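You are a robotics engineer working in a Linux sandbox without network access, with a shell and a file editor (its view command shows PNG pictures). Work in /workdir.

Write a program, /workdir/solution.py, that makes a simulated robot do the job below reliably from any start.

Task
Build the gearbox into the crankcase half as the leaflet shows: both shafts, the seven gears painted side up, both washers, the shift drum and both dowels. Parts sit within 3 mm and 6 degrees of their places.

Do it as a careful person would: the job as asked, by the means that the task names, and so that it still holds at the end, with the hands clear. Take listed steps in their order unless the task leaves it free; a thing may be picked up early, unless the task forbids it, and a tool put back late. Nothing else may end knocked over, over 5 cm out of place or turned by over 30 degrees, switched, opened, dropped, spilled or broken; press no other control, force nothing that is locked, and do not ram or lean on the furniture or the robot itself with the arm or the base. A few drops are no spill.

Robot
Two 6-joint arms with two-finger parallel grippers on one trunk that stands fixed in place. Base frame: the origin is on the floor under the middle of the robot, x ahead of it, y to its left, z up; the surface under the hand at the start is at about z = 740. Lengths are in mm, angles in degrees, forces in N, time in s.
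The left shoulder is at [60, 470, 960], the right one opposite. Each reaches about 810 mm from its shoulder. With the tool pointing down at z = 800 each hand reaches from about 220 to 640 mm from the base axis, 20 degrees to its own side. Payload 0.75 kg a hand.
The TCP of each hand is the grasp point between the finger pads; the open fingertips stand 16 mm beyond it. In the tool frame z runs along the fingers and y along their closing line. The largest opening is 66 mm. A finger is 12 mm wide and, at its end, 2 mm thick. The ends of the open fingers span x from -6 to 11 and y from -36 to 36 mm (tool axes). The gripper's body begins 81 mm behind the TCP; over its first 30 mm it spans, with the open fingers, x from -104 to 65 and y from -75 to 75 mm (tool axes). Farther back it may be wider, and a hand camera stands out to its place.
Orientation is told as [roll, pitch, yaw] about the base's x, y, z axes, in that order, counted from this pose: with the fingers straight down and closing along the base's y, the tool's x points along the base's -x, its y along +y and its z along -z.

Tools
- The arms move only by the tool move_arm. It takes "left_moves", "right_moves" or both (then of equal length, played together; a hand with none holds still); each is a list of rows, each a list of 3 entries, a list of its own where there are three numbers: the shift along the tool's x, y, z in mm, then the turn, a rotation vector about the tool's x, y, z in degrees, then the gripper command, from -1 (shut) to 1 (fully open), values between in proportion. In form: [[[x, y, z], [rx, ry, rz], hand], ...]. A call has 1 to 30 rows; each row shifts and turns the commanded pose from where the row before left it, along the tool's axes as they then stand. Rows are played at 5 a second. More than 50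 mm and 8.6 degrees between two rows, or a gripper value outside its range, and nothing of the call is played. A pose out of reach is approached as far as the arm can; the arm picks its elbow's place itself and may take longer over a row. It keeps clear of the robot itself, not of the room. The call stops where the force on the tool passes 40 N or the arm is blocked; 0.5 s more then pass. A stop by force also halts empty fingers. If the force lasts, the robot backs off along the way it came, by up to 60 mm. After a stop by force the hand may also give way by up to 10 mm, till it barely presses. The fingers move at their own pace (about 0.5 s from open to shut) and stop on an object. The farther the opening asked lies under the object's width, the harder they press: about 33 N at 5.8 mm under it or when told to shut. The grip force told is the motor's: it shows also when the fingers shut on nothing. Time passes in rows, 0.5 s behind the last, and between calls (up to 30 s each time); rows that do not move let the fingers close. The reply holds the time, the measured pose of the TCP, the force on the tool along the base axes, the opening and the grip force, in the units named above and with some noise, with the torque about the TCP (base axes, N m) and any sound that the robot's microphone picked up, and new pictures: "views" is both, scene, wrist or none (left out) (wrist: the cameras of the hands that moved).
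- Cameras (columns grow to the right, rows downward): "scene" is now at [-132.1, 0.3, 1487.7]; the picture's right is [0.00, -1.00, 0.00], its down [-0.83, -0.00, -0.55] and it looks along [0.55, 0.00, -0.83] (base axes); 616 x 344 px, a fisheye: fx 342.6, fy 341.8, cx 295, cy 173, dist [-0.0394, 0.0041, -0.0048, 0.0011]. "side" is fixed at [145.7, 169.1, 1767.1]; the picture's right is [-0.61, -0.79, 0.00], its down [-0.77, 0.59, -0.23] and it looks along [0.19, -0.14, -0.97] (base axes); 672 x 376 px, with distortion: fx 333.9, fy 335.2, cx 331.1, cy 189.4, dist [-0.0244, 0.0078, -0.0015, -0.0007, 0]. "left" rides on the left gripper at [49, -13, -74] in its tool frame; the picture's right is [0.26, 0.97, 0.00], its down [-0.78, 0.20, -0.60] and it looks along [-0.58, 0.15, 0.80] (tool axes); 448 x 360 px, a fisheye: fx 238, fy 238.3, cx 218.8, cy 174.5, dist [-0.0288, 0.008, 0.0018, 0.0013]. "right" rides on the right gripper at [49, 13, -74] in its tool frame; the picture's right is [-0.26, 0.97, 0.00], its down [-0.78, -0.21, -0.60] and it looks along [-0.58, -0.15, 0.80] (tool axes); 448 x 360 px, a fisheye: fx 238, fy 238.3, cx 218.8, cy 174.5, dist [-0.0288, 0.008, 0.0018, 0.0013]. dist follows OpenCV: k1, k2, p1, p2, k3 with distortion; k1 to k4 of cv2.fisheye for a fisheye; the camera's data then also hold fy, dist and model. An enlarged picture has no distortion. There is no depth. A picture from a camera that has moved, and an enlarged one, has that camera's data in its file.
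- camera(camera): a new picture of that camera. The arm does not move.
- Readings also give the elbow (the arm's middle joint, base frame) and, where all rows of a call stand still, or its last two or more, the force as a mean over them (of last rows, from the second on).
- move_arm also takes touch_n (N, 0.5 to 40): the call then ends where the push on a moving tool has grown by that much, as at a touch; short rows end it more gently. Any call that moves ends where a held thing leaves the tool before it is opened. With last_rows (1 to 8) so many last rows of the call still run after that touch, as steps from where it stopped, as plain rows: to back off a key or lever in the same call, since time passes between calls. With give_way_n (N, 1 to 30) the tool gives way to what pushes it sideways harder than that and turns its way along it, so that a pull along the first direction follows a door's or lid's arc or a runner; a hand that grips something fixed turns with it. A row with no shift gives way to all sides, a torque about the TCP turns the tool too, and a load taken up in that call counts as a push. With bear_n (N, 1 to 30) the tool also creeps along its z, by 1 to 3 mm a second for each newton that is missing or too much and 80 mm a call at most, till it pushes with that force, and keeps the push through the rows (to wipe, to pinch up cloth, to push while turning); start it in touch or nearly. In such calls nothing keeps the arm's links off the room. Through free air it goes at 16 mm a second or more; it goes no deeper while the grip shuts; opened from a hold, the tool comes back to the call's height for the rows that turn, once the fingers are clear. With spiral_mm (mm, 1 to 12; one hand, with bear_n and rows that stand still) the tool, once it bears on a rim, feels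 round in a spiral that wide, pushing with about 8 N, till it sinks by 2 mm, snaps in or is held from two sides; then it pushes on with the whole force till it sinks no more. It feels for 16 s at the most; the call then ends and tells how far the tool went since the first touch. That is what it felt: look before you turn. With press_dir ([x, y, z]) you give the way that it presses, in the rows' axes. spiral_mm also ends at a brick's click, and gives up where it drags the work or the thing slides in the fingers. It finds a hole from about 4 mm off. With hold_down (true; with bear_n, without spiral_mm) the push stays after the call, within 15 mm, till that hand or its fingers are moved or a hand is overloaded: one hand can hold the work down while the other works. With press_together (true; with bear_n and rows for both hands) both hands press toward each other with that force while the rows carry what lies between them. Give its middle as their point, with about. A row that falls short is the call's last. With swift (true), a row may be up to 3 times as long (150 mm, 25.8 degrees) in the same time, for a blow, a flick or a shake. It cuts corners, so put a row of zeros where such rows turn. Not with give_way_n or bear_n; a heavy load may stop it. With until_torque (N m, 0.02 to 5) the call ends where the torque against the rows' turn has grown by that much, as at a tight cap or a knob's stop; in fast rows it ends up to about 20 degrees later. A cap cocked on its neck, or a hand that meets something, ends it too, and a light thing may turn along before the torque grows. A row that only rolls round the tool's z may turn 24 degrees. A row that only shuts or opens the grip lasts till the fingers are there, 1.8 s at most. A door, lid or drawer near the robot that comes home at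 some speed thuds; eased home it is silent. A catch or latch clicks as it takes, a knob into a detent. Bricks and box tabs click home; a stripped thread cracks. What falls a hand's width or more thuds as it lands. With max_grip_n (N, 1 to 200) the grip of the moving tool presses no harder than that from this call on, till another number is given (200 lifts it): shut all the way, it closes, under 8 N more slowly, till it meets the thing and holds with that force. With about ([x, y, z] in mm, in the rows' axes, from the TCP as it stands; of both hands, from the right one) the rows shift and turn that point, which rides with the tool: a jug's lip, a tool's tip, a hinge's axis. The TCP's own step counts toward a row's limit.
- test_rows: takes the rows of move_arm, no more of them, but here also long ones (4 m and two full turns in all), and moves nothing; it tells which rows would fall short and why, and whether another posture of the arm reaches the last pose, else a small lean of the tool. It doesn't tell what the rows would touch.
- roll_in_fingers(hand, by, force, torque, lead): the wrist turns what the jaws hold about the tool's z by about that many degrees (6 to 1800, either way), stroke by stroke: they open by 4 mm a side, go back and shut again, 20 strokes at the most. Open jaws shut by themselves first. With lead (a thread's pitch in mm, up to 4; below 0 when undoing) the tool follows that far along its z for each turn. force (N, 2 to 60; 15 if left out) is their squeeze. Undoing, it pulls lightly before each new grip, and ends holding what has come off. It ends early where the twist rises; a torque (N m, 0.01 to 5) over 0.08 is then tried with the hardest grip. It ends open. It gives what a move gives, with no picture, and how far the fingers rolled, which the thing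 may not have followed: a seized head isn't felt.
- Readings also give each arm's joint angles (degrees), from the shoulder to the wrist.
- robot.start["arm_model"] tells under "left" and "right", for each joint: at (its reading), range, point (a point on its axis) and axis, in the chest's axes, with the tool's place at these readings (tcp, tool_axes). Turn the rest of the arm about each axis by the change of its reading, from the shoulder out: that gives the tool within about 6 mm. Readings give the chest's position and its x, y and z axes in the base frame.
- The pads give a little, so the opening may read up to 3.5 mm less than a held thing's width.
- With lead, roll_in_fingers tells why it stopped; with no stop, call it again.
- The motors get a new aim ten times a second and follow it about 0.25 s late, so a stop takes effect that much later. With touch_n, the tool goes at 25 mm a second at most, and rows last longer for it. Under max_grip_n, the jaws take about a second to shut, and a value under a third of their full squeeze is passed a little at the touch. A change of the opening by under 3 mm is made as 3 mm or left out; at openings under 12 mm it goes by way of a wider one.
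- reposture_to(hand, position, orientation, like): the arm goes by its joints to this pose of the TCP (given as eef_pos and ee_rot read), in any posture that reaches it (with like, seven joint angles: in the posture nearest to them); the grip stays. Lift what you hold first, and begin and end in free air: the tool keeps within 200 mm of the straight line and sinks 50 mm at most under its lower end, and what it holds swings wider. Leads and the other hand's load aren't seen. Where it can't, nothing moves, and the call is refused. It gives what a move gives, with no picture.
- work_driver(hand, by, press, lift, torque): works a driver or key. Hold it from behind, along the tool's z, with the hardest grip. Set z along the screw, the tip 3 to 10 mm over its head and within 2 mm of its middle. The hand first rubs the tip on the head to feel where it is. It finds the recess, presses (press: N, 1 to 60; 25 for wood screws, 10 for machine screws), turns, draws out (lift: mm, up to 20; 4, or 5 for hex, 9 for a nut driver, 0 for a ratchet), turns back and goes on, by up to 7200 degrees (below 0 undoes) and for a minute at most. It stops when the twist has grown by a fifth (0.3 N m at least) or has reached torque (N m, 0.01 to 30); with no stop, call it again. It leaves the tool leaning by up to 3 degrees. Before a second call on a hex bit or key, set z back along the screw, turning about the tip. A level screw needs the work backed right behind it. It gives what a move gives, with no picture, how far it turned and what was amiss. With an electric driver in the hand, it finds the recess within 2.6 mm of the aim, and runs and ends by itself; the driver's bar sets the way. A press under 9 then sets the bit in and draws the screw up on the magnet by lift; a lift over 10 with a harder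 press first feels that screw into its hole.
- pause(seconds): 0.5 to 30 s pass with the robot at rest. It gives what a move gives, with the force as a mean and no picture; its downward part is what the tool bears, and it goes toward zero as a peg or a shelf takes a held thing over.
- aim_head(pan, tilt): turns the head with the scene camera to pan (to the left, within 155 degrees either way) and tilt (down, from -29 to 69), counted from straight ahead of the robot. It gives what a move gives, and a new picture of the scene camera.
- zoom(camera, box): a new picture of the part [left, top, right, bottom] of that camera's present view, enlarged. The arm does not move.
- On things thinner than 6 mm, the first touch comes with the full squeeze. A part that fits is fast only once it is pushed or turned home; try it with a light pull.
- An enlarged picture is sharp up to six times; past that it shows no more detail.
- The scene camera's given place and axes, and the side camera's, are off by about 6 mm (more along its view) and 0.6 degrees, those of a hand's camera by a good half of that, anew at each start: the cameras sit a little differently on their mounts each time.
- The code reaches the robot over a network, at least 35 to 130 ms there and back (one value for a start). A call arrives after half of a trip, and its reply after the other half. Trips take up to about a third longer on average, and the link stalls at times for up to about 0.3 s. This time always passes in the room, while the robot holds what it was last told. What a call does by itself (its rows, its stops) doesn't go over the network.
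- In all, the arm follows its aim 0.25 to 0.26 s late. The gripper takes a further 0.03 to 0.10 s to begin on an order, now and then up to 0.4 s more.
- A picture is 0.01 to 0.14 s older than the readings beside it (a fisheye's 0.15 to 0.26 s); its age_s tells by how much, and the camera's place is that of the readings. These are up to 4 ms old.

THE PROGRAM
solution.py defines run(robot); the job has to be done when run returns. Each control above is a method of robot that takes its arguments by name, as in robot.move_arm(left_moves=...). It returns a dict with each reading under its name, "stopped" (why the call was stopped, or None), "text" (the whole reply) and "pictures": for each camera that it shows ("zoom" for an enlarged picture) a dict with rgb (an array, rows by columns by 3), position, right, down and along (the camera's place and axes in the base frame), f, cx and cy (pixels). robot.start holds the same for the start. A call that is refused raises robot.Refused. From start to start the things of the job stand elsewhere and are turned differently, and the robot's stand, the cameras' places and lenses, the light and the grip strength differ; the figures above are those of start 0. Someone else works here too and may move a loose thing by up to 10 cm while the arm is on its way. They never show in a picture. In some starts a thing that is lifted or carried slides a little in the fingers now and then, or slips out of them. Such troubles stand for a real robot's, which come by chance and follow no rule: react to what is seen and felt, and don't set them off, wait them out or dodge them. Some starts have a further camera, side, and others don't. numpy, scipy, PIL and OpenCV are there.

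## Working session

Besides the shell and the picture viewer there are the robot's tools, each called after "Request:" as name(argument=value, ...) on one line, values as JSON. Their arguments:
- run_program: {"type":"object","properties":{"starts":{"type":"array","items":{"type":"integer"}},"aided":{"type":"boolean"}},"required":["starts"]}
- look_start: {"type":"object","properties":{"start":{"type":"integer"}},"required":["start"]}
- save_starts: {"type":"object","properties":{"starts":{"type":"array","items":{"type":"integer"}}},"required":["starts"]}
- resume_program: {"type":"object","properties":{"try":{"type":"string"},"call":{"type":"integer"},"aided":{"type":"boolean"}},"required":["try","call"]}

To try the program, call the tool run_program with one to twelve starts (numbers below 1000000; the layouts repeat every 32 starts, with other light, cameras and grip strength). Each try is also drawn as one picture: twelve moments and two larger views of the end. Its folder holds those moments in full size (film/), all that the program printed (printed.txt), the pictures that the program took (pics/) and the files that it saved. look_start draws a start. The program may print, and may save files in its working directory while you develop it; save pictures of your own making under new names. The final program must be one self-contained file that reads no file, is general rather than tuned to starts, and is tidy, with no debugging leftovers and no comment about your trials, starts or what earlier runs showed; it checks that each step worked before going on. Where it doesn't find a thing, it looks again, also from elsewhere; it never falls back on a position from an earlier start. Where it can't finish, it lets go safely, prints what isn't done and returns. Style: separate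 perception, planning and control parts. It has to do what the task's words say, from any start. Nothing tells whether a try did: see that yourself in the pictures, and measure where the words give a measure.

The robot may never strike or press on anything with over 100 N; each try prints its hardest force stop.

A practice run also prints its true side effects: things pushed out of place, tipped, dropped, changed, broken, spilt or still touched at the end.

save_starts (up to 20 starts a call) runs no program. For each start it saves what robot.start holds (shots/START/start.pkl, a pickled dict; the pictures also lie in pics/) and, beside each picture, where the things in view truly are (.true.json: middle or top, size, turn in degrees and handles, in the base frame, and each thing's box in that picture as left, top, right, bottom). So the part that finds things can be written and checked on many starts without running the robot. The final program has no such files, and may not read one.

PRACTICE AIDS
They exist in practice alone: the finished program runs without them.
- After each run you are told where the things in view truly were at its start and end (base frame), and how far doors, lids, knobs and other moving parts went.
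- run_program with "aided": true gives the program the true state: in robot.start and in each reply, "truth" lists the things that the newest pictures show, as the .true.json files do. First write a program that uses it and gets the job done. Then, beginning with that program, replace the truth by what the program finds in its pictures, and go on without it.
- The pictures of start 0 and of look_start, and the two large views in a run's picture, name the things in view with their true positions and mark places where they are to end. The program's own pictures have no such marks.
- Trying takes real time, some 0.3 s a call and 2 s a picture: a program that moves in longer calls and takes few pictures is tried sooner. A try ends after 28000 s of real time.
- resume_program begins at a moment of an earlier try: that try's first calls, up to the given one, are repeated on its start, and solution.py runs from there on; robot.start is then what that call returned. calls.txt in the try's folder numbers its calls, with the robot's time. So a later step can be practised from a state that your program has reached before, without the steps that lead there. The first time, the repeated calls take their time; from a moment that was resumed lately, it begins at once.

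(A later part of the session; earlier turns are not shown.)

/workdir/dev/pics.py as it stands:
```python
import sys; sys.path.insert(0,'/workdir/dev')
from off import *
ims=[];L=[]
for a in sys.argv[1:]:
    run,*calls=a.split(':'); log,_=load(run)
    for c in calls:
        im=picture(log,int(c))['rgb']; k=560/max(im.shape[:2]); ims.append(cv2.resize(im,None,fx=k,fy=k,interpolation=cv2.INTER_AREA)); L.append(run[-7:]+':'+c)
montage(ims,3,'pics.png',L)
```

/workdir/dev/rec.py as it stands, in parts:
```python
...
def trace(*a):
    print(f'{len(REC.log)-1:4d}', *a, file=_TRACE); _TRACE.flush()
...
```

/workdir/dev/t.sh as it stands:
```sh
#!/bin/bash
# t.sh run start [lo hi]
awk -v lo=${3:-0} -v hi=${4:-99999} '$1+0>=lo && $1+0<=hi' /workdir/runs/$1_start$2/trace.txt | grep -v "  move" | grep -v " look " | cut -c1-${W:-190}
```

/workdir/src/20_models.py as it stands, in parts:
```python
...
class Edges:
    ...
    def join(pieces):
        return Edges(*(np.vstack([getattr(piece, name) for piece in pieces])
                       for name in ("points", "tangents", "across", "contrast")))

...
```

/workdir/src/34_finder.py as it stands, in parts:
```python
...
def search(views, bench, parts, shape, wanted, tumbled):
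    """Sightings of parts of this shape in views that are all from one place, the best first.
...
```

View /workdir/view/pics.png

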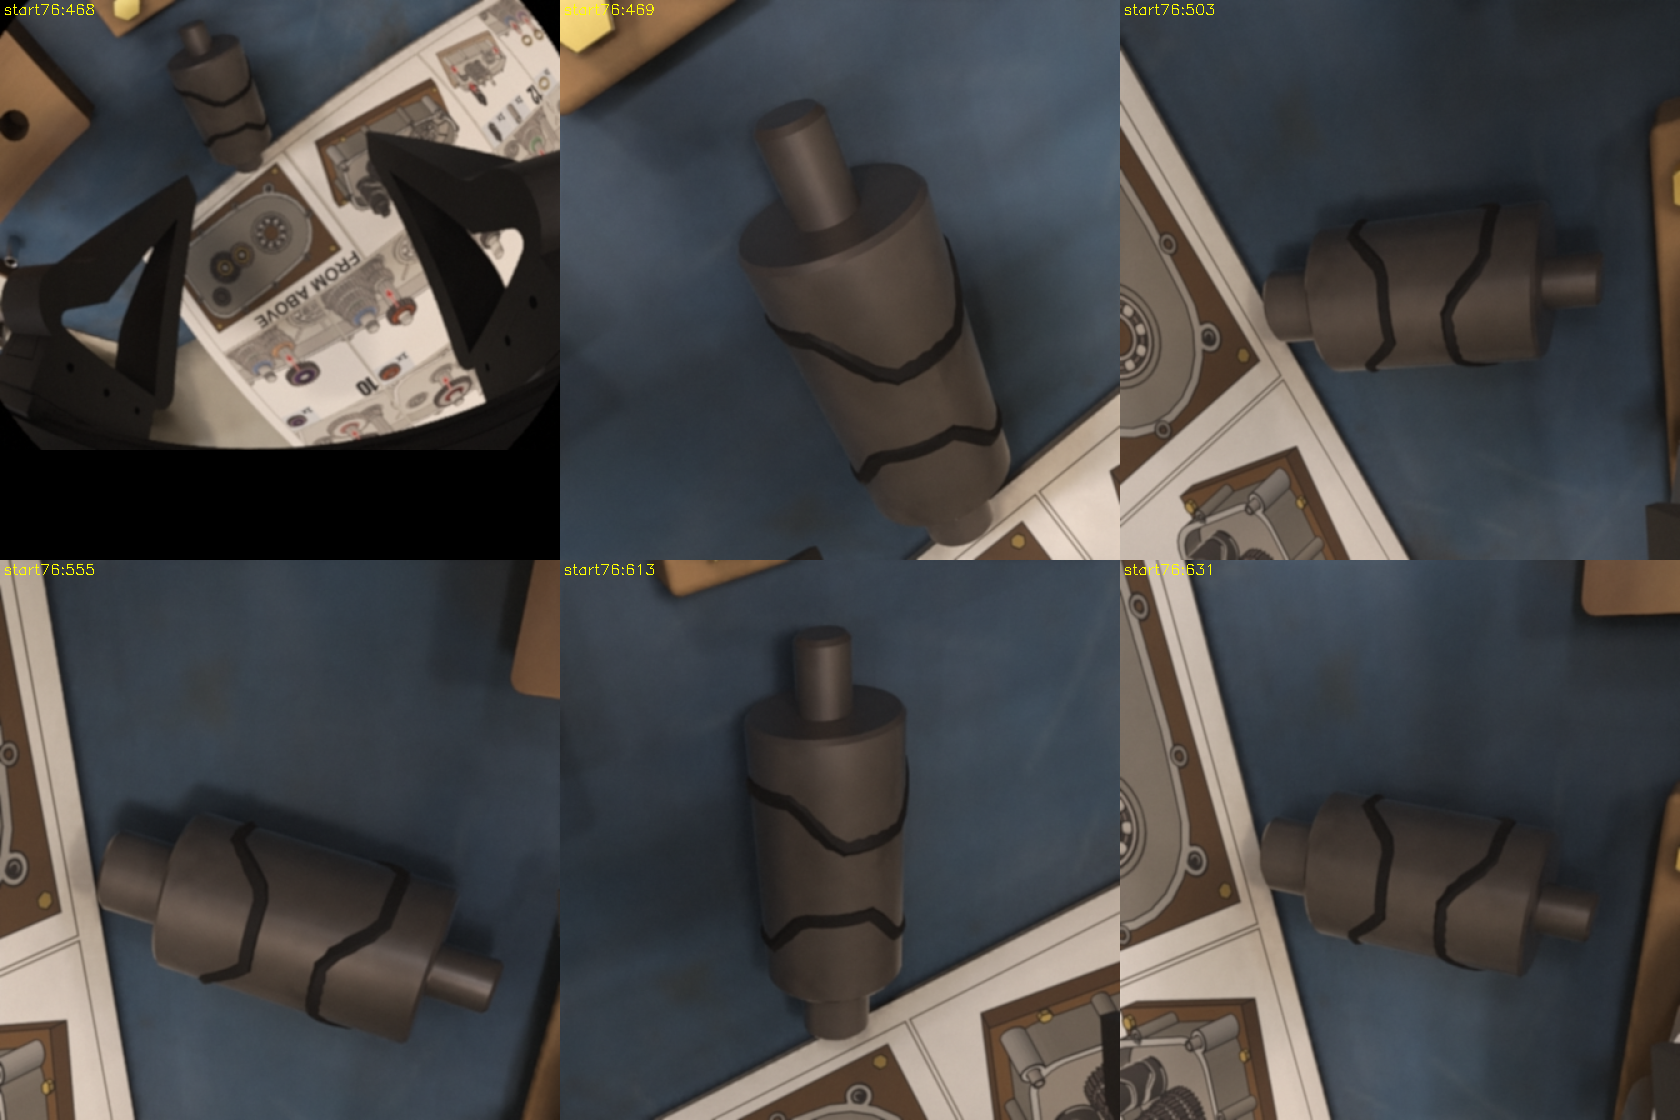

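```bash
cd /workdir; n=$(grep "plan left dowel" runs/023_start70/trace.txt | head -1 | awk '{print $1}'); W=170 dev/t.sh 023 70 $n 99999 | grep -v "sighting\|comb" | head -90
```

```text
 583 seated shift drum 138 267 0.4 [-0.29  0.12  0.94] [-0. -0.  1.]
 583 plan left dowel left 0.0 0.0 lean 0 0 17 0.0 
 589 measure left dowel 35 75 62 91 0.88 [-176.25  -32.44  740.3 ] [ 0. -0.  1.] moved [0.64 0.23 0.27]
 593 at part -0.8 [ 0.13 -0.48  0.77] [-2.4  6.3  2.2]
 594 gripped 8.6 [0.11 0.45 0.97] [-0.7  3.3  2.6]
 597 held left dowel 86 102 shift [ 0.91 -0.03 -1.02] turn [-0.16 -0.76  0.  ] w 8.6
 597 replanned 0.0 [ 1.17 -0.85 -2.03  0.26  0.56 -0.  ]
 605 over mouth [ 0.34  0.41 -2.95]
 609 entered 6.8 [-1.48  1.9  -8.82] [ 3.  -3.6  7.1]
 610 STOPPED stopped in row 1 (left hand): it sank and bears again, or is held from two sides; the commanded pose is now the measured one
 610 felt [-57.89 100.72 823.85] ['time_s: 914.6', 'the left tool went since the first touch: [-0.9, 0.9, -5.2]', 'stopped in row 1 (left hand): it sank and bears again, 
 612 anchored [-57.99 100.92 823.95]
 615 down 3.4 [-1.16  1.37 -3.39] [ 1.9 -2.3 13.4]
 621 seated left dowel 17 74 0.24 [-0.02 -0.02  0.18] [-0.  0.  1.]
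 623 TROUBLE left dowel it is not in its seat
 626 inspected left dowel [-61.16 104.1  804.2 ] 0.44 [-62.76 106.65 807.15] [-0.56  0.83  0.  ]
 632 inspected left dowel [ 13.34  71.75 789.95] 0.46 [  1.34  82.39 789.96] [ 0.99 -0.17  0.  ]
 635 inspected left dowel [  2.25  48.27 789.96] 0.42 [-10.91  50.9  795.  ] [0. 0. 1.]
 638 inspected left dowel [ 14.59  60.   789.96] 0.45 [ 15.73  59.94 789.96] [0.43 0.9  0.  ]
 644 inspected left dowel [-13.24  52.8  789.96] 0.45 [-18.58  61.   789.96] [-0.22  0.98  0.  ]
 647 inspected left dowel [-61.11  98.74 807.18] 0.37 [-63.12 106.89 807.16] [-0.47  0.89  0.  ]
 653 inspected left dowel [-61.74  84.37 805.77] 0.16 [-63.76  87.91 806.43] [0.33 0.94 0.08]
 659 inspected left dowel [-12.51  77.17 789.96] 0.45 [ -9.5   82.25 789.96] [0.83 0.56 0.  ]
 671 inspected left dowel [133.7  210.35 752.03] 0.25 [138.23 215.82 759.77] [-0.14  0.91 -0.39]
 677 inspected left dowel [ 132.76 -191.93  755.  ] 0.26 [ 137.44 -189.65  753.4 ] [0. 1. 0.]
 683 inspected left dowel [  81.99 -120.38  769.01] 0.07 [  68.94 -104.1   771.95] [ 0.81  0.58 -0.  ]
 698 plan left dowel right 0.1 0.2 lean 7 7 17 0.0 ('via', array([-119.,    5.,  740.]))
 701 measure left dowel 43 89 82 103 0.8 [-106.53 -296.65  740.98] [-0.01 -0.    1.  ] moved [-0.    0.36  0.96]
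 706 at part 0.2 [ 0.01  0.77 -0.15] [-2.1 -2.   5.1]
 707 gripped 8.6 [-0.18  0.54 -0.15] [-4.5 -2.6  3.6]
 711 held left dowel 79 87 shift [-0.   -0.16 -1.37] turn [ 0.75 -0.01 -0.09] w 8.6
 711 replanned 0.4 [ 0.16 -0.25 -1.21  0.69  0.31 -5.  ]
 720 plan left dowel left 0.2 0.0 lean 0 0 17 0.0 
 726 measure left dowel 38 76 86 91 0.83 [-118.01    4.22  741.05] [-0.  0.  1.] moved [ 0.99 -0.78  1.05]
 730 at part 0.2 [ 0.87 -1.44 -0.18] [-5.6  7.8  3.3]
 731 gripped 8.6 [ 0.35 -0.81 -0.28] [-5.   6.3  3.7]
 734 held left dowel 80 107 shift [ 0.99  0.14 -0.67] turn [-1.66 -0.28 -0.01] w 8.6
 734 replanned 0.2 [ 1.23 -0.17 -0.42 -0.95  1.45 -0.01]
 745 over mouth [-1.27  1.38 -4.58]
 750 entered 5.0 [-2.44  0.07 -7.01] [-0.2 -0.4  9.2]
 751 STOPPED stopped in row 1 (left hand): it sank and bears again, or is held from two sides; the commanded pose is now the measured one
 751 felt [-44.66 103.66 817.43] ['time_s: 1169.7', 'the left tool went since the first touch: [11.5, 1.0, -11.4]', 'stopped in row 1 (left hand): it sank and bears again
 753 anchored [-44.66 103.76 817.43]
 754 down -4.0 [-5.59 -0.53 -4.04] [11.8 -7.9 -0.1]
 759 seated left dowel 27 99 0.39 [0.   0.48 7.96] [ 0.01 -0.02  1.  ]
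 759 plan left dowel left 0.0 0.0 lean 1 0 17 0.0 
 762 measure left dowel 24 75 42 89 0.74 [-64.47 107.05 801.78] [-0.02  0.02  1.  ] moved [-3.31  2.47 -0.38]
 769 at part -0.6 [-0.26  0.61  0.59] [-0.8 -1.   3.6]
 770 gripped 0.0 [-0.38  0.43  1.99] [ 2.8 -1.9  3.7]
 773 TROUBLE left dowel the fingers did not close on it
 776 inspected left dowel [-61.16 104.1  804.2 ] 0.44 [-55.75 109.36 806.49] [-0.73  0.67 -0.15]
 782 inspected left dowel [-56.74 109.96 806.22] 0.39 [-55.6  108.93 806.6 ] [-0.75  0.64 -0.16]
 785 inspected left dowel [-76.57 127.88 769.  ] 0.04 [-72.91 114.29 769.  ] [-0. -0.  1.]
 791 inspected left dowel [ -3.22  48.5  789.95] 0.47 [-13.81  51.46 795.04] [ 0.01 -0.    1.  ]
 794 inspected left dowel [-17.85  62.87 789.96] 0.48 [-19.03  72.06 789.97] [ 0.44  0.9  -0.  ]
 797 inspected left dowel [-13.95  77.47 796.28] 0.41 [-20.56  65.47 795.02] [-0. -0.  1.]
 803 inspected left dowel [ 16.67  67.67 789.96] 0.39 [ 15.35  59.85 789.96] [ 0.51  0.86 -0.  ]
 809 inspected left dowel [  9.3   46.84 789.96] 0.47 [ 15.28  58.65 789.97] [0.54 0.84 0.  ]
 812 inspected left dowel [ -8.68  49.13 789.95] 0.46 [-14.83  52.27 795.01] [0. 0. 1.]
 824 inspected left dowel [-206.21  163.93  744.99] 0.71 [-205.4   164.66  745.07] [-0.89  0.46 -0.01]
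 824 plan left dowel left 1.6 3.1 lean 34 56 17 0.0 
 827 measure left dowel 34 98 50 113 0.59 [  8.92  80.06 789.91] [-0.98  0.18 -0.  ] moved [-2.28 -0.61 -0.06]
 833 at part -0.2 [ 0.37 -0.97  0.22] [-4.1  4.1  4.4]
 834 gripped 0.0 [-0.14 -0.22  0.3 ] [-5.   6.2  3. ]
 837 TROUBLE left dowel the fingers did not close on it
 843 inspected left dowel [  7.54  82.37 789.96] 0.43 [  8.92  81.01 789.96] [-0.85  0.53 -0.  ]
 846 inspected left dowel [ -4.15  48.88 789.96] 0.45 [ -4.99  48.99 789.96] [-0.99  0.16 -0.  ]
 849 inspected left dowel [ -8.89  80.82 789.96] 0.34 [-11.86  82.89 789.96] [0.65 0.76 0.  ]
 852 inspected left dowel [-75.78 131.21 769.01] 0.0 [-75.78 131.21 769.01] [ 0. -0.  1.]
 858 inspected left dowel [ 16.21  69.38 789.97] 0.42 [ 14.93  70.94 789.96] [-0.33  0.94  0.  ]
 861 inspected left dowel [-12.4   75.63 789.96] 0.35 [ -1.62  83.63 789.99] [ 1.   -0.03  0.  ]
 867 inspected left dowel [-14.67  55.74 789.96] 0.43 [-18.73  64.35 795.04] [0.01 0.   1.  ]
 870 inspected left dowel [ -9.14  48.71 789.96] 0.44 [-12.94  54.11 789.96] [-0.72  0.7  -0.  ]
 876 inspected left dowel [ 18.58  57.33 789.95] 0.43 [ 25.23  57.13 789.95] [-0.9   0.43  0.  ]
 888 inspected left dowel [-209.79  160.69  751.4 ] 0.2 [-202.53  158.45  751.34] [ 1. -0.  0.]
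 891 inspected left dowel [-64.84 107.67 807.17] 0.45 [-55.54 108.53 806.6 ] [-0.76  0.63 -0.16]
 897 inspected left dowel [ 133.   -191.77  758.22] 0.33 [ 139.05 -197.84  764.03] [ 0.95 -0.01  0.33]
 903 inspected left dowel [133.74 210.48 752.03] 0.49 [148.38 205.94 780.55] [ 0.38  0.91 -0.16]
 909 inspected left dowel [ 79.28 -51.13 807.23] 0.32 [ 74.26 -46.51 812.21] [-0. -0.  1.]
 915 inspected left dowel [ 79.92 132.54 769.01] 0.0 [ 79.92 132.54 769.01] [0. 0. 1.]
 927 inspected left dowel [-96.35  99.02 744.95] 0.0 [-96.35  99.02 744.95] [ 0.9   0.43 -0.  ]
 930 inspected left dowel [-100.5     1.16  744.96] 0.0 [-100.5     1.16  744.96] [ 0.88  0.47 -0.  ]
 930 plan left dowel left 2.6 2.2 lean 42 48 17 0.0 
 937 measure left dowel 48 98 86 113 0.0 [-214.93  168.56  744.95] [ 0.89 -0.46  0.  ] moved [-0.64 -0.67  0.01]
 939 TROUBLE left dowel it is not where it was seen
 945 inspected left dowel [-204.15  165.57  744.96] 0.46 [-205.54  164.53  745.03] [-0.88  0.47  0.01]
 951 inspected left dowel [-204.35  164.23  744.98] 0.42 [-205.49  163.68  744.96] [-0.85  0.52 -0.  ]
 963 inspected left dowel [-64.86 107.57 807.17] 0.45 [-55.76 108.62 807.16] [-0.79  0.61 -0.01]
 966 inspected left dowel [133.73 210.34 752.03] 0.54 [139.46 194.74 782.63] [ 0.93 -0.    0.37]
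 966 plan left dowel left 1.4 1.4 lean 4 18 17 0.0 ('via', array([-163.  ,  105.  ,  744.95]))
```

```bash
cd /workdir; python3 dev/pics.py 023_start70:596:597:620:621:626:647:759:762:824; awk '$1+0>=597 && $1+0<=621' runs/023_start70/trace.txt | cut -c1-200;  awk '$1+0>=734 && $1+0<=759' runs/023_start70/trace.txt | cut -c1-200
```

```text
 597 held left dowel 86 102 shift [ 0.91 -0.03 -1.02] turn [-0.16 -0.76  0.  ] w 8.6
 597 replanned 0.0 [ 1.17 -0.85 -2.03  0.26  0.56 -0.  ]
 598     move 1 [-57.79 100.89 843.08] miss [-0.46  0.71 -3.12] F [0.  1.9 2.6] lead [ 0.04 -0.36  0.23  0.06 -0.29 -0.03] w 8.6
 599     move 1 [-57.29 100.39 841.58] miss [-1.01  1.26 -1.5 ] F [ 0.4 -1.4  3.6] lead [-0.16 -0.56  0.62  0.03 -0.47 -0.2 ] w 8.6
 600     move 1 [-57.48 100.29 840.78] miss [-0.85  1.39 -2.2 ] F [ 2.  -1.7  2.8] lead [-0.19 -0.9   0.67  0.03 -0.53 -0.23] w 8.6
 601     move 1 [-56.86 101.08 838.98] miss [-1.5   0.62 -1.19] F [ 1.1 -2.1  3.2] lead [-0.13 -0.67  0.56  0.02 -0.24 -0.29] w 8.6
 602     move 1 [-57.95 102.06 835.96] miss [-0.47 -0.29  0.02] F [ 2.  -1.4  3.2] lead [ 0.15 -0.43  0.32  0.05 -0.17  0.07] w 8.6
 603     move 1 [-58.93 103.03 830.14] miss [ 0.5  -1.25  2.82] F [-1.2  2.4  3.7] lead [ 0.15 -0.39  0.02  0.05  0.05  0.07] w 8.6
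 604     move 1 [-59.24 103.13 829.63] miss [ 0.95 -1.41  1.46] F [-8.5  8.8  0.9] lead [-0.07 -0.43 -0.73  0.32  0.28 -0.42] w 8.6
 605     move 1 [-58.65 101.24 831.15] miss [ 0.38  0.42 -0.04] F [-8.8  8.6  0.6] lead [-0.08 -0.42 -0.61  0.32  0.29 -0.41] w 8.6
 605 over mouth [ 0.34  0.41 -2.95]
 606     move 1 [-57.54  99.95 830.46] miss [-1.02  1.4  -2.31] F [ 0.9 -1.3  4.7] lead [-0.17 -0.26  0.09  0.17  0.01 -0.31] w 8.6
 607     move 1 [-57.34 100.04 829.25] miss [-0.92  1.36 -1.79] F [ 1.4 -2.1  7.5] lead [-0.26 -0.32  0.39  0.15 -0.29 -0.42] w 8.6
 608     move 1 [-57.13  99.94 829.05] miss [-1.11  1.51 -2.8 ] F [ 2.9 -4.1 11.4] lead [-0.26 -0.18  0.57  0.15 -0.46 -0.38] w 8.6
 609     move 1 [-57.03  99.95 829.05] miss [-1.23  1.56 -2.99] F [ 3.  -3.6  7.1] lead [-0.25 -1.05  0.8   0.15 -0.65 -0.35] w 8.6
 609 entered 6.8 [-1.48  1.9  -8.82] [ 3.  -3.6  7.1]
 610 STOPPED stopped in row 1 (left hand): it sank and bears again, or is held from two sides; the commanded pose is now the measured one
 610 felt [-57.89 100.72 823.85] ['time_s: 914.6', 'the left tool went since the first touch: [-0.9, 0.9, -5.2]', 'stopped in row 1 (left hand): it sank and bears again, or is held from two sides; the
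 612 anchored [-57.99 100.92 823.95]
 613     move 1 [-57.79 100.72 823.95] miss [-0.39  0.64 -3.7 ] F [-10.9   9.6   5.7] lead [-0.18 -0.   -0.52  0.17 -0.31 -0.25] w 8.6
 614     move 1 [-57.59 100.62 823.95] miss [-0.56  0.75 -3.7 ] F [-3.3  4.6  8.5] lead [-0.18  0.17  0.1   0.17 -0.32 -0.25] w 8.6
 615     move 1 [-57.48 100.72 823.65] miss [-0.63  0.67 -3.41] F [ 1.9 -2.3 13.4] lead [-0.13  0.5   0.18  0.04 -0.12 -0.04] w 9.0
 615 down 3.4 [-1.16  1.37 -3.39] [ 1.9 -2.3 13.4]
 616     move 1 [-57.69 100.72 824.36] miss [ 0.21  0.   -0.7 ] F [ 0.5 -2.2 -0.6] lead [ 0.03 -1.44 -0.13 -0.12 -0.38  0.09] w 8.6
 618     move 3 [-57.77 100.91 846.32] miss [ 0.88 -0.68  3.92] F [-0.4  0.6 -6.2] lead [ 0.01 -2.78 -0.72 -0.02  0.27 -0.05] w 15.6
 620 look left 127 172 [ 0.16  0.8  -1.24 -0.17 -0.18 -0.06]
 621 seated left dowel 17 74 0.24 [-0.02 -0.02  0.18] [-0.  0.  1.]
 734 held left dowel 80 107 shift [ 0.99  0.14 -0.67] turn [-1.66 -0.28 -0.01] w 8.6
 734 replanned 0.2 [ 1.23 -0.17 -0.42 -0.95  1.45 -0.01]
 735     move 1 [-58.18 101.48 844.4 ] miss [ 0.02  0.71 -2.72] F [-0.5 -0.8  3.9] lead [-0.31 -0.14 -0.1   0.14 -0.08 -0.42] w 8.6
 736     move 1 [-56.86 101.88 842.7 ] miss [-1.42  0.37 -1.3 ] F [ 2.  -2.8  3.4] lead [-0.16 -0.27  0.15 -0.08 -0.12 -0.16] w 8.6
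 737     move 1 [-56.85 102.57 840.09] miss [-1.46 -0.22 -0.39] F [ 1.9 -1.9  4. ] lead [ 0.13 -0.32  0.22  0.04 -0.21 -0.02] w 8.6
 738     move 1 [-56.04 101.77 839.3 ] miss [-2.27  0.59 -2.2 ] F [ 1.5 -0.7  6.3] lead [ 0.12 -0.17  0.38  0.05 -0.2   0.06] w 8.6
 739     move 1 [-55.92 101.67 838.9 ] miss [-2.48  0.78 -2.6 ] F [10.  -9.4  2. ] lead [ 0.12 -1.9   0.3   0.03  0.06  0.06] w 8.6
 740     move 1 [-56.2  101.77 836.5 ] miss [-2.28  0.8  -0.6 ] F [10.2 -8.8  9.8] lead [ 0.07 -0.09  0.17  0.13  0.54 -0.19] w 9.0
 741     move 1 [-57.4  101.36 835.91] miss [-1.12  1.26 -2.42] F [ 6.2 -5.4  9.1] lead [-0.04  0.44  0.26  0.07  0.46 -0.07] w 8.6
 742     move 1 [-57.6  101.55 835.51] miss [-0.92  1.08 -2.62] F [ 1.2 -3.8  9. ] lead [-0.31  0.55  0.42 -0.    0.26 -0.31] w 8.6
 743     move 1 [-57.9  101.64 835.31] miss [-0.35  0.84 -2.62] F [-8.1  4.1  1.9] lead [-0.27  0.19 -0.88 -0.01  0.7  -0.04] w 8.6
 744     move 1 [-57.32 101.64 835.2 ] miss [-0.87  0.85 -2.46] F [-8.1  5.3  4.2] lead [-0.25  0.06 -0.37 -0.22  0.15 -0.03] w 8.6
 745     move 1 [-57.01 101.24 834.41] miss [-1.13  1.22 -1.55] F [ 1.8 -3.4  5.6] lead [-0.13  0.14  0.06 -0.19  0.21 -0.26] w 8.6
 745 over mouth [-1.27  1.38 -4.58]
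 746     move 1 [-56.6  100.64 833.31] miss [-1.4   1.67 -1.9 ] F [ 3.  -4.7  7.1] lead [-0.21  0.11  0.38 -0.07  0.09 -0.3 ] w 8.6
 747     move 1 [-57.07 101.24 831.61] miss [-1.03  1.16 -1.3 ] F [ 11.3 -12.9   2.3] lead [-0.21 -1.65  0.08 -0.23  0.44 -0.  ] w 8.6
 748     move 1 [-56.17 102.54 829.29] miss [-1.97 -0.08 -0.68] F [ 2.9 -3.2  5.7] lead [-0.15  0.41 -0.02  0.16  0.64 -0.16] w 8.6
 749     move 1 [-56.16 102.74 828.99] miss [-1.94 -0.11 -2.72] F [-1.   0.3  8.5] lead [0.14 0.63 0.06 0.06 0.62 0.05] w 8.6
 750     move 1 [-56.26 102.74 828.89] miss [-1.84 -0.07 -2.92] F [-0.2 -0.4  9.2] lead [ 0.12  0.79 -0.02  0.02  0.59  0.11] w 8.6
 750 entered 5.0 [-2.44  0.07 -7.01] [-0.2 -0.4  9.2]
 751 STOPPED stopped in row 1 (left hand): it sank and bears again, or is held from two sides; the commanded pose is now the measured one
 751 felt [-44.66 103.66 817.43] ['time_s: 1169.7', 'the left tool went since the first touch: [11.5, 1.0, -11.4]', 'stopped in row 1 (left hand): it sank and bears again, or is held from two sides; t
 753 anchored [-44.66 103.76 817.43]
 754     move 1 [-52.77 103.14 825.87] miss [-4.6  -0.5  -4.54] F [11.8 -7.9 -0.1] lead [ 0.53 -1.95  0.03  0.17  0.19  0.27] w 8.6
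 754 down -4.0 [-5.59 -0.53 -4.04] [11.8 -7.9 -0.1]
 756     move 2 [-56.05 103.5  847.24] miss [ 1.28 -1.67  2.98] F [-1.6 -0.5 -5.5] lead [ 0.06 -2.59 -0.86 -0.09  0.12  0.24] w 15.6
 758 look left 117 184 [-0.06  0.49 -0.63 -0.05 -0.11 -0.03]
 759 seated left dowel 27 99 0.39 [0.   0.48 7.96] [ 0.01 -0.02  1.  ]
 759 plan left dowel left 0.0 0.0 lean 1 0 17 0.0 
```

View /workdir/view/pics.png

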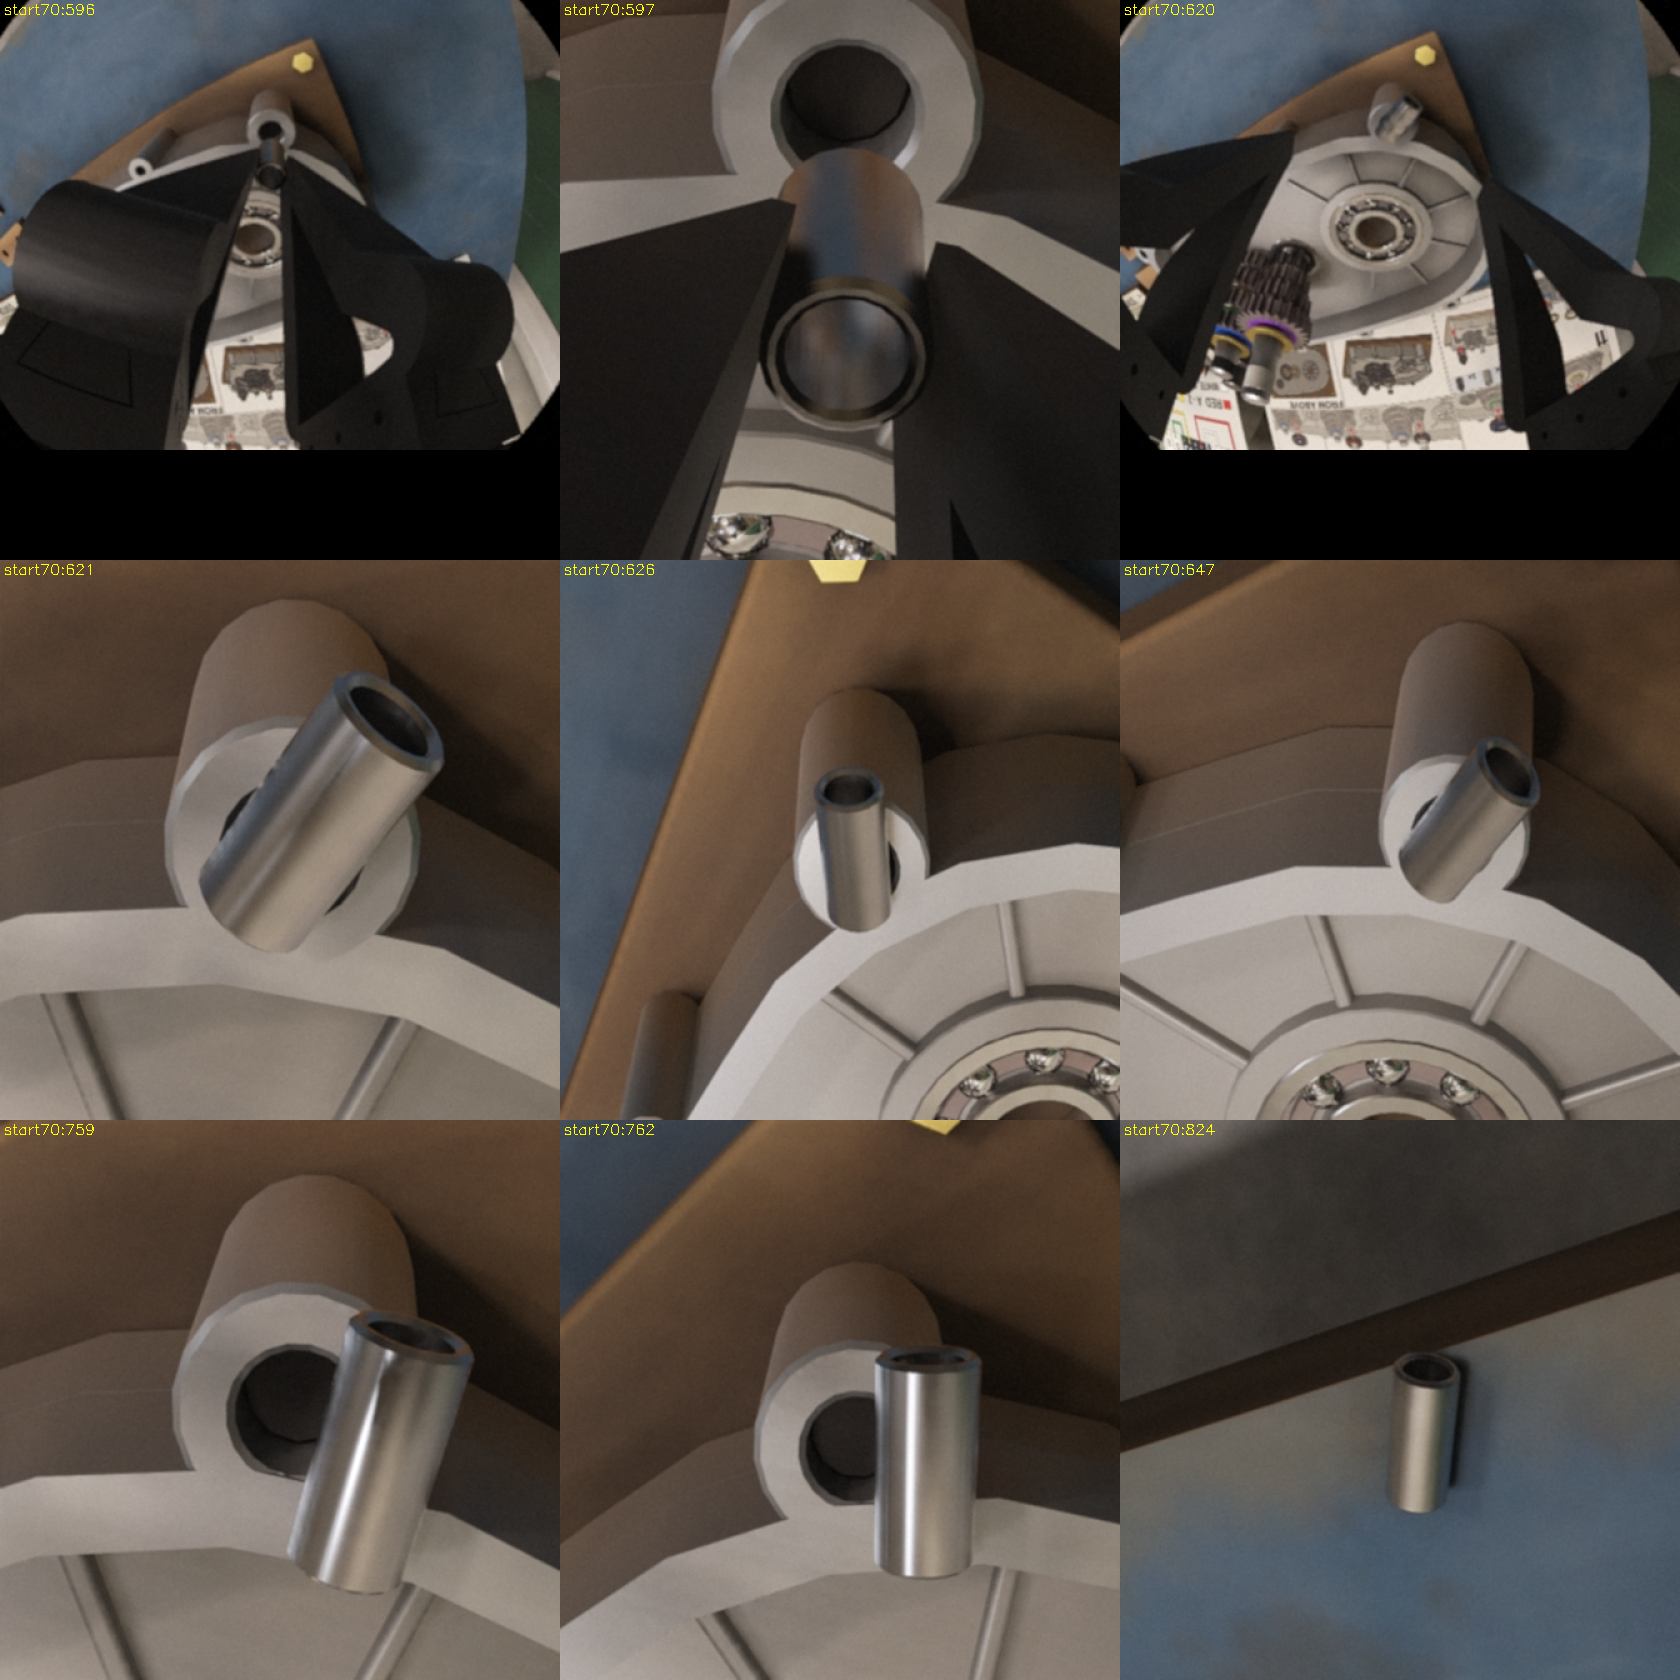

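```bash
cd /workdir; cat > dev/ent.py <<'E'
import glob,re,sys,numpy as np
pat=sys.argv[1] if len(sys.argv)>1 else '02[0-9]'
rows={}
for d in sorted(glob.glob(f'/workdir/runs/{pat}_start*')):
    try: L=open(d+'/trace.txt').read().split('\n')
    except: continue
    name=''; cur=None
    for l in L:
        m=re.match(r'\s*(\d+) plan (.*?) (left|right) ',l)
        if m: name=m[2]; hand=m[3]
        v=lambda: np.array([float(x) for x in re.search(r'\[(.*?)\]',l)[1].split()])
        if ' over mouth' in l: cur=dict(run=d[-11:],call=l.split()[0],om=v(),felt='',hand=hand)
        if ' entered ' in l and cur: cur['left']=float(l.split()[2]); cur['en']=v(); rows.setdefault(name.split()[-1],[]).append(cur)
        if ' felt ' in l and cur: cur['felt']=re.search(r'first touch: (\[.*?\])',l)[1] if 'first touch' in l else 'x'
        if ' seated ' in l and cur and 'seat' not in cur: cur['seat']=' '.join(l.split()[-12:])[:60]
        if 'TROUBLE' in l and cur and 'tr' not in cur and int(l.split()[0])<int(cur['call'])+28: cur['tr']=l[14:70]
for k,R in rows.items():
    print(k,len(R),'blocked',sum(r['left']>2.5 for r in R),'over mouth',np.percentile([np.hypot(*r['om'][:2]) for r in R],[50,90]).round(2),'entered',np.percentile([np.hypot(*r['en'][:2]) for r in R],[50,90]).round(2))
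    for r in R:
        if r['left']>2.5: print('   ',r['run'],r['call'],r['hand'],r['om'].round(1),r['left'],r['en'].round(1),r['felt'],r.get('tr',''))
E
python3 dev/ent.py '0[12][0-9]'
```

```text
Traceback (most recent call last):
  File "/workdir/dev/ent.py", line 12, in <module>
    if ' over mouth' in l: cur=dict(run=d[-11:],call=l.split()[0],om=v(),felt='',hand=hand)
                                                                                      ^^^^
NameError: name 'hand' is not defined
```

```bash
cd /workdir; sed -i "s/name=''; cur=None/name='?'; hand=''; cur=None/" dev/ent.py; (python3 dev/ent.py '01[6-9]'; python3 dev/ent.py '02[0-9]') | cut -c1-190
```

```text
shaft 14 blocked 3 over mouth [0.53 2.02] entered [0.83 2.46]
    017_start38 79 right [ -3.6  -4.2 -17.6] 23.6 [ -3.6  -4.2 -33.2] [-2.4, -2.8, -2.6] olding it does not find its way in
    017_start38 94 right [-1.9 -1.3 -6.4] 11.9 [ -0.3   0.2 -21.5] [-1.2, -1.0, -2.2] olding it does not find its way in
    017_start40 76 right [-0.6  0.  -4.5] 7.3 [ -2.4  -1.8 -16.9] [0.8, 1.0, -3.0] olding it does not find its way in
countershaft 11 blocked 3 over mouth [0.4  1.07] entered [1.55 2.17]
    016_start18 133 right [ 1.3 -0.4 -3. ] 5.8 [ -0.4  -2.1 -15.4] [-0.9, -0.4, -9.3] 
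    /016_start2 123 right [ 0.2 -0.1 -4.6] 4.9 [ -0.   -1.2 -14.5] [0.0, 1.4, -0.7] 
    016_start24 135 right [-0.1 -0.4 -4.1] 4.2 [ -0.7  -0.3 -13.8] [-0.6, 1.0, -6.9] 
gear 73 blocked 0 over mouth [0.52 0.97] entered [0.65 1.33]
washer 17 blocked 0 over mouth [0.49 0.9 ] entered [0.69 1.5 ]
drum 10 blocked 2 over mouth [0.42 0.83] entered [1.33 3.09]
    /016_start0 483 right [-0.1  0.2 -2.5] 5.9 [ -1.1  -0.7 -13.8] [-2.5, -0.3, -14.1] olding it sits badly in the fingers
    /016_start2 453 right [-0.2  0.9 -2.9] 4.3 [ -1.7  -2.8 -12.3] [-0.4, -1.5, -2.4] olding it does not go in
dowel 11 blocked 2 over mouth [0.37 0.85] entered [0.84 1.73]
    /016_start0 811 right [ 0.2  0.  -3.8] 5.4 [-1.6 -2.6 -7.4] [-1.5, -4.5, -5.7] ight dowel it is not where it was seen
    016_start22 583 right [ 0.2  0.2 -4.2] 3.4 [-0.2 -0.2 -5.4] [5.4, -2.9, -4.8] ight dowel it is not in its seat
shaft 21 blocked 3 over mouth [0.53 1.42] entered [0.86 2.17]
    020_start61 95 right [-1.4 -0.3 -5.1] 5.9 [ -1.7  -1.4 -15.5] [-2.1, -2.5, -5.8] olding it does not go in
    020_start61 120 right [ 0.4  0.3 -1.8] 4.9 [ -2.4  -0.9 -15.1] [-0.5, -0.4, -14.8] ain shaft it sits badly in the fingers
    /021_start8 74 right [ 0.3  0.6 -2.9] 7.0 [ -1.2  -1.1 -16.6] [-0.9, -1.0, -13.2] 
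countershaft 21 blocked 4 over mouth [0.52 0.66] entered [1.41 2.17]
    020_start61 190 right [ 0.1 -0.1 -1.3] 4.2 [ -1.3  -0.8 -13.8] [1.1, 3.3, -3.5] 
    /021_start3 128 right [-0.1 -0.6 -3.6] 4.1 [ -1.1  -1.2 -13.7] [0.1, 0.0, -12.9] 
    022_start25 342 right [-0.2 -0.1 -3. ] 5.2 [ -2.4  -0.3 -14.8] [-2.6, 0.4, -2.4] olding it does not find its way in
    /022_start4 361 left [ 0.5  0.1 -3.6] 6.8 [ -1.2   1.4 -16.4] [-0.9, 0.9, -10.1] 
gear 162 blocked 8 over mouth [0.61 0.91] entered [0.93 1.74]
    021_start13 930 left [-0.2 -0.5 -1.6] 5.3 [ -1.1   0.3 -84.1] [1.8, 2.4, -40.8] 
    021_start13 967 left [-0.7  0.6 -5.5] 6.7 [ -1.1   0.4 -85.5] [2.0, -0.7, -39.7] 
    021_start13 1119 left [-1.3  1.6 -3.2] 5.1 [ -1.6   0.9 -83.9] [-1.3, 1.6, -13.7] urple gear it is not where it was seen
    /021_start3 761 left [ 0.4  0.2 -2.8] 5.5 [ -1.2   2.1 -84.3] [1.6, -1.2, -58.9] urple gear it is not in its seat
    /022_start4 2446 right [ 0.  -0.5 -3.8] 3.2 [ -1.4  -0.4 -82. ] [0.6, 0.5, -15.2] 
    /022_start4 2676 right [ 0.4  0.8 -1.3] 2.8 [ -1.5  -1.2 -81.6] [1.2, 1.1, -1.3] olding it does not go in
    /022_start4 2878 right [-0.8  0.2 -1.5] 2.6 [ -0.8  -0.8 -81.4] [0.3, 0.0, -0.7] olding it does not go in
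    /022_start4 2900 right [ 0.6 -0.1 -2.8] 2.6 [ -0.9   0.3 -81.4] [1.8, 2.8, -0.1] olding it does not go in
washer 32 blocked 0 over mouth [0.49 0.92] entered [0.77 1.6 ]
drum 31 blocked 21 over mouth [0.53 1.07] entered [1.5 2.8]
    020_start37 514 right [ 0.4 -0.3 -3.4] 6.6 [ -0.9  -2.  -14.6] [3.1, 0.2, -9.6] 
    022_start25 1973 right [-0.4 -0.5 -3.7] 5.8 [ -1.7  -0.6 -13.8] [-2.8, -7.1, -7.6] 
    /022_start4 3206 right [-1.  -0.5 -3.2] 4.4 [ -1.2   0.  -12.4] [-0.1, 1.3, -0.3] olding it does not find its way in
    /022_start4 3225 right [-0.3 -0.2 -2.2] 4.1 [ -1.4   0.3 -12.1] [3.4, -3.9, -1.1] olding it does not find its way in
    /022_start4 3247 right [ 1.1  0.6 -3. ] 4.3 [ -1.9  -0.2 -12.3] [-0.4, 0.2, -0.5] olding it does not find its way in
    /022_start4 3303 right [ 0.1  0.  -3.6] 3.7 [ -1.5  -0.1 -11.7] [7.4, -2.4, -2.6] olding it does not go in
    /022_start4 3328 right [-0.5  0.2 -2.9] 3.5 [ -1.2  -0.  -11.5] [1.3, -0.2, -0.9] olding it does not find its way in
    /022_start4 3347 right [-0.4  0.1 -4.1] 3.6 [ -2.   -0.1 -11.6] [0.5, -1.6, -1.3] olding it does not go in
    /022_start4 3399 right [ 0.3  0.6 -2.1] 3.1 [ -2.8  -0.6 -11.1] [0.9, 0.8, -1.3] olding it does not go in
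    /022_start4 3424 right [ 0.2 -0.1 -2.5] 3.2 [ -1.6  -0.5 -11.2] [4.4, -2.1, -2.2] olding it does not go in
    /022_start4 3453 right [ 1.6  0.7 -1.5] 3.7 [ -1.   -0.5 -11.7] [4.5, -0.9, -1.9] olding it does not go in
    /022_start4 3477 right [ 1.   1.  -2.5] 4.7 [ -2.4  -1.4 -12.9] [-0.5, -0.7, -0.7] hift drum it does not find its way in
    /022_start4 3552 right [ 0.4 -0.5 -3.6] 4.2 [ -1.9   0.4 -12.2] [0.6, -1.7, -0.7] olding it does not find its way in
    /022_start4 3572 right [ 0.   0.1 -2.7] 4.6 [ -1.2  -0.  -12.6] [-0.4, 1.0, -0.7] olding it does not find its way in
    /022_start4 3592 right [ 0.4 -0.2 -3.9] 4.6 [ -1.7  -0.4 -12.6] [0.2, 0.9, -1.1] olding it does not find its way in
    /022_start4 3610 right [-0.5 -0.1 -4.4] 6.2 [  0.1   0.4 -14.4] [0.4, 0.9, -13.8] hift drum it does not find its way in
    /022_start4 3644 right [-0.6  0.2 -2.7] 3.4 [ -3.1   0.2 -11.4] [2.8, 1.1, -1.7] olding it does not go in
    /022_start4 3669 right [ 0.2 -0.1 -2. ] 3.7 [ -0.9  -0.5 -11.7] [1.3, 0.1, -1.3] olding it does not go in
    /022_start4 3690 right [ 0.1  0.2 -4. ] 3.0 [ -2.6   0.4 -11. ] [1.2, -0.1, -1.4] olding it does not go in
    /022_start4 3711 right [ 0.4  0.5 -2.7] 4.5 [ -4.   -1.8 -12.7] [-0.5, -0.1, -0.7] hift drum it does not find its way in
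    023_start70 548 right [ 0.7 -0.1 -4.2] 8.2 [ -1.4  -0.8 -16.2] [1.6, -9.1, -1.1] olding it does not find its way in
dowel 19 blocked 7 over mouth [0.63 0.87] entered [1.12 2.38]
    020_start37 588 right [ 0.4  0.  -3.6] 6.0 [-0.3 -0.5 -8. ] [-0.4, -0.2, -6.9] 
    020_start53 646 right [ 0.4  0.6 -3.5] 6.5 [-0.4 -0.4 -8.4] [0.5, 0.4, -8.1] 
    020_start63 589 right [-0.1  0.6 -3.3] 5.9 [-1.  -0.6 -7.9] [-0.2, 0.0, -6.7] 
    023_start68 676 right [-0.6 -0.3 -3.7] 5.9 [-1.1 -1.  -8. ] [-0.4, -0.4, -6.9] 
    023_start70 605 left [ 0.3  0.4 -3. ] 6.8 [-1.5  1.9 -8.8] [-0.9, 0.9, -5.2] eft dowel it is not in its seat
    023_start70 745 left [-1.3  1.4 -4.6] 5.0 [-2.4  0.1 -7. ] [11.5, 1.0, -11.4] 
    023_start74 616 right [-0.6 -0.3 -3.9] 5.5 [-0.5 -0.4 -7.5] [-0.2, -0.3, -6.3] 
```

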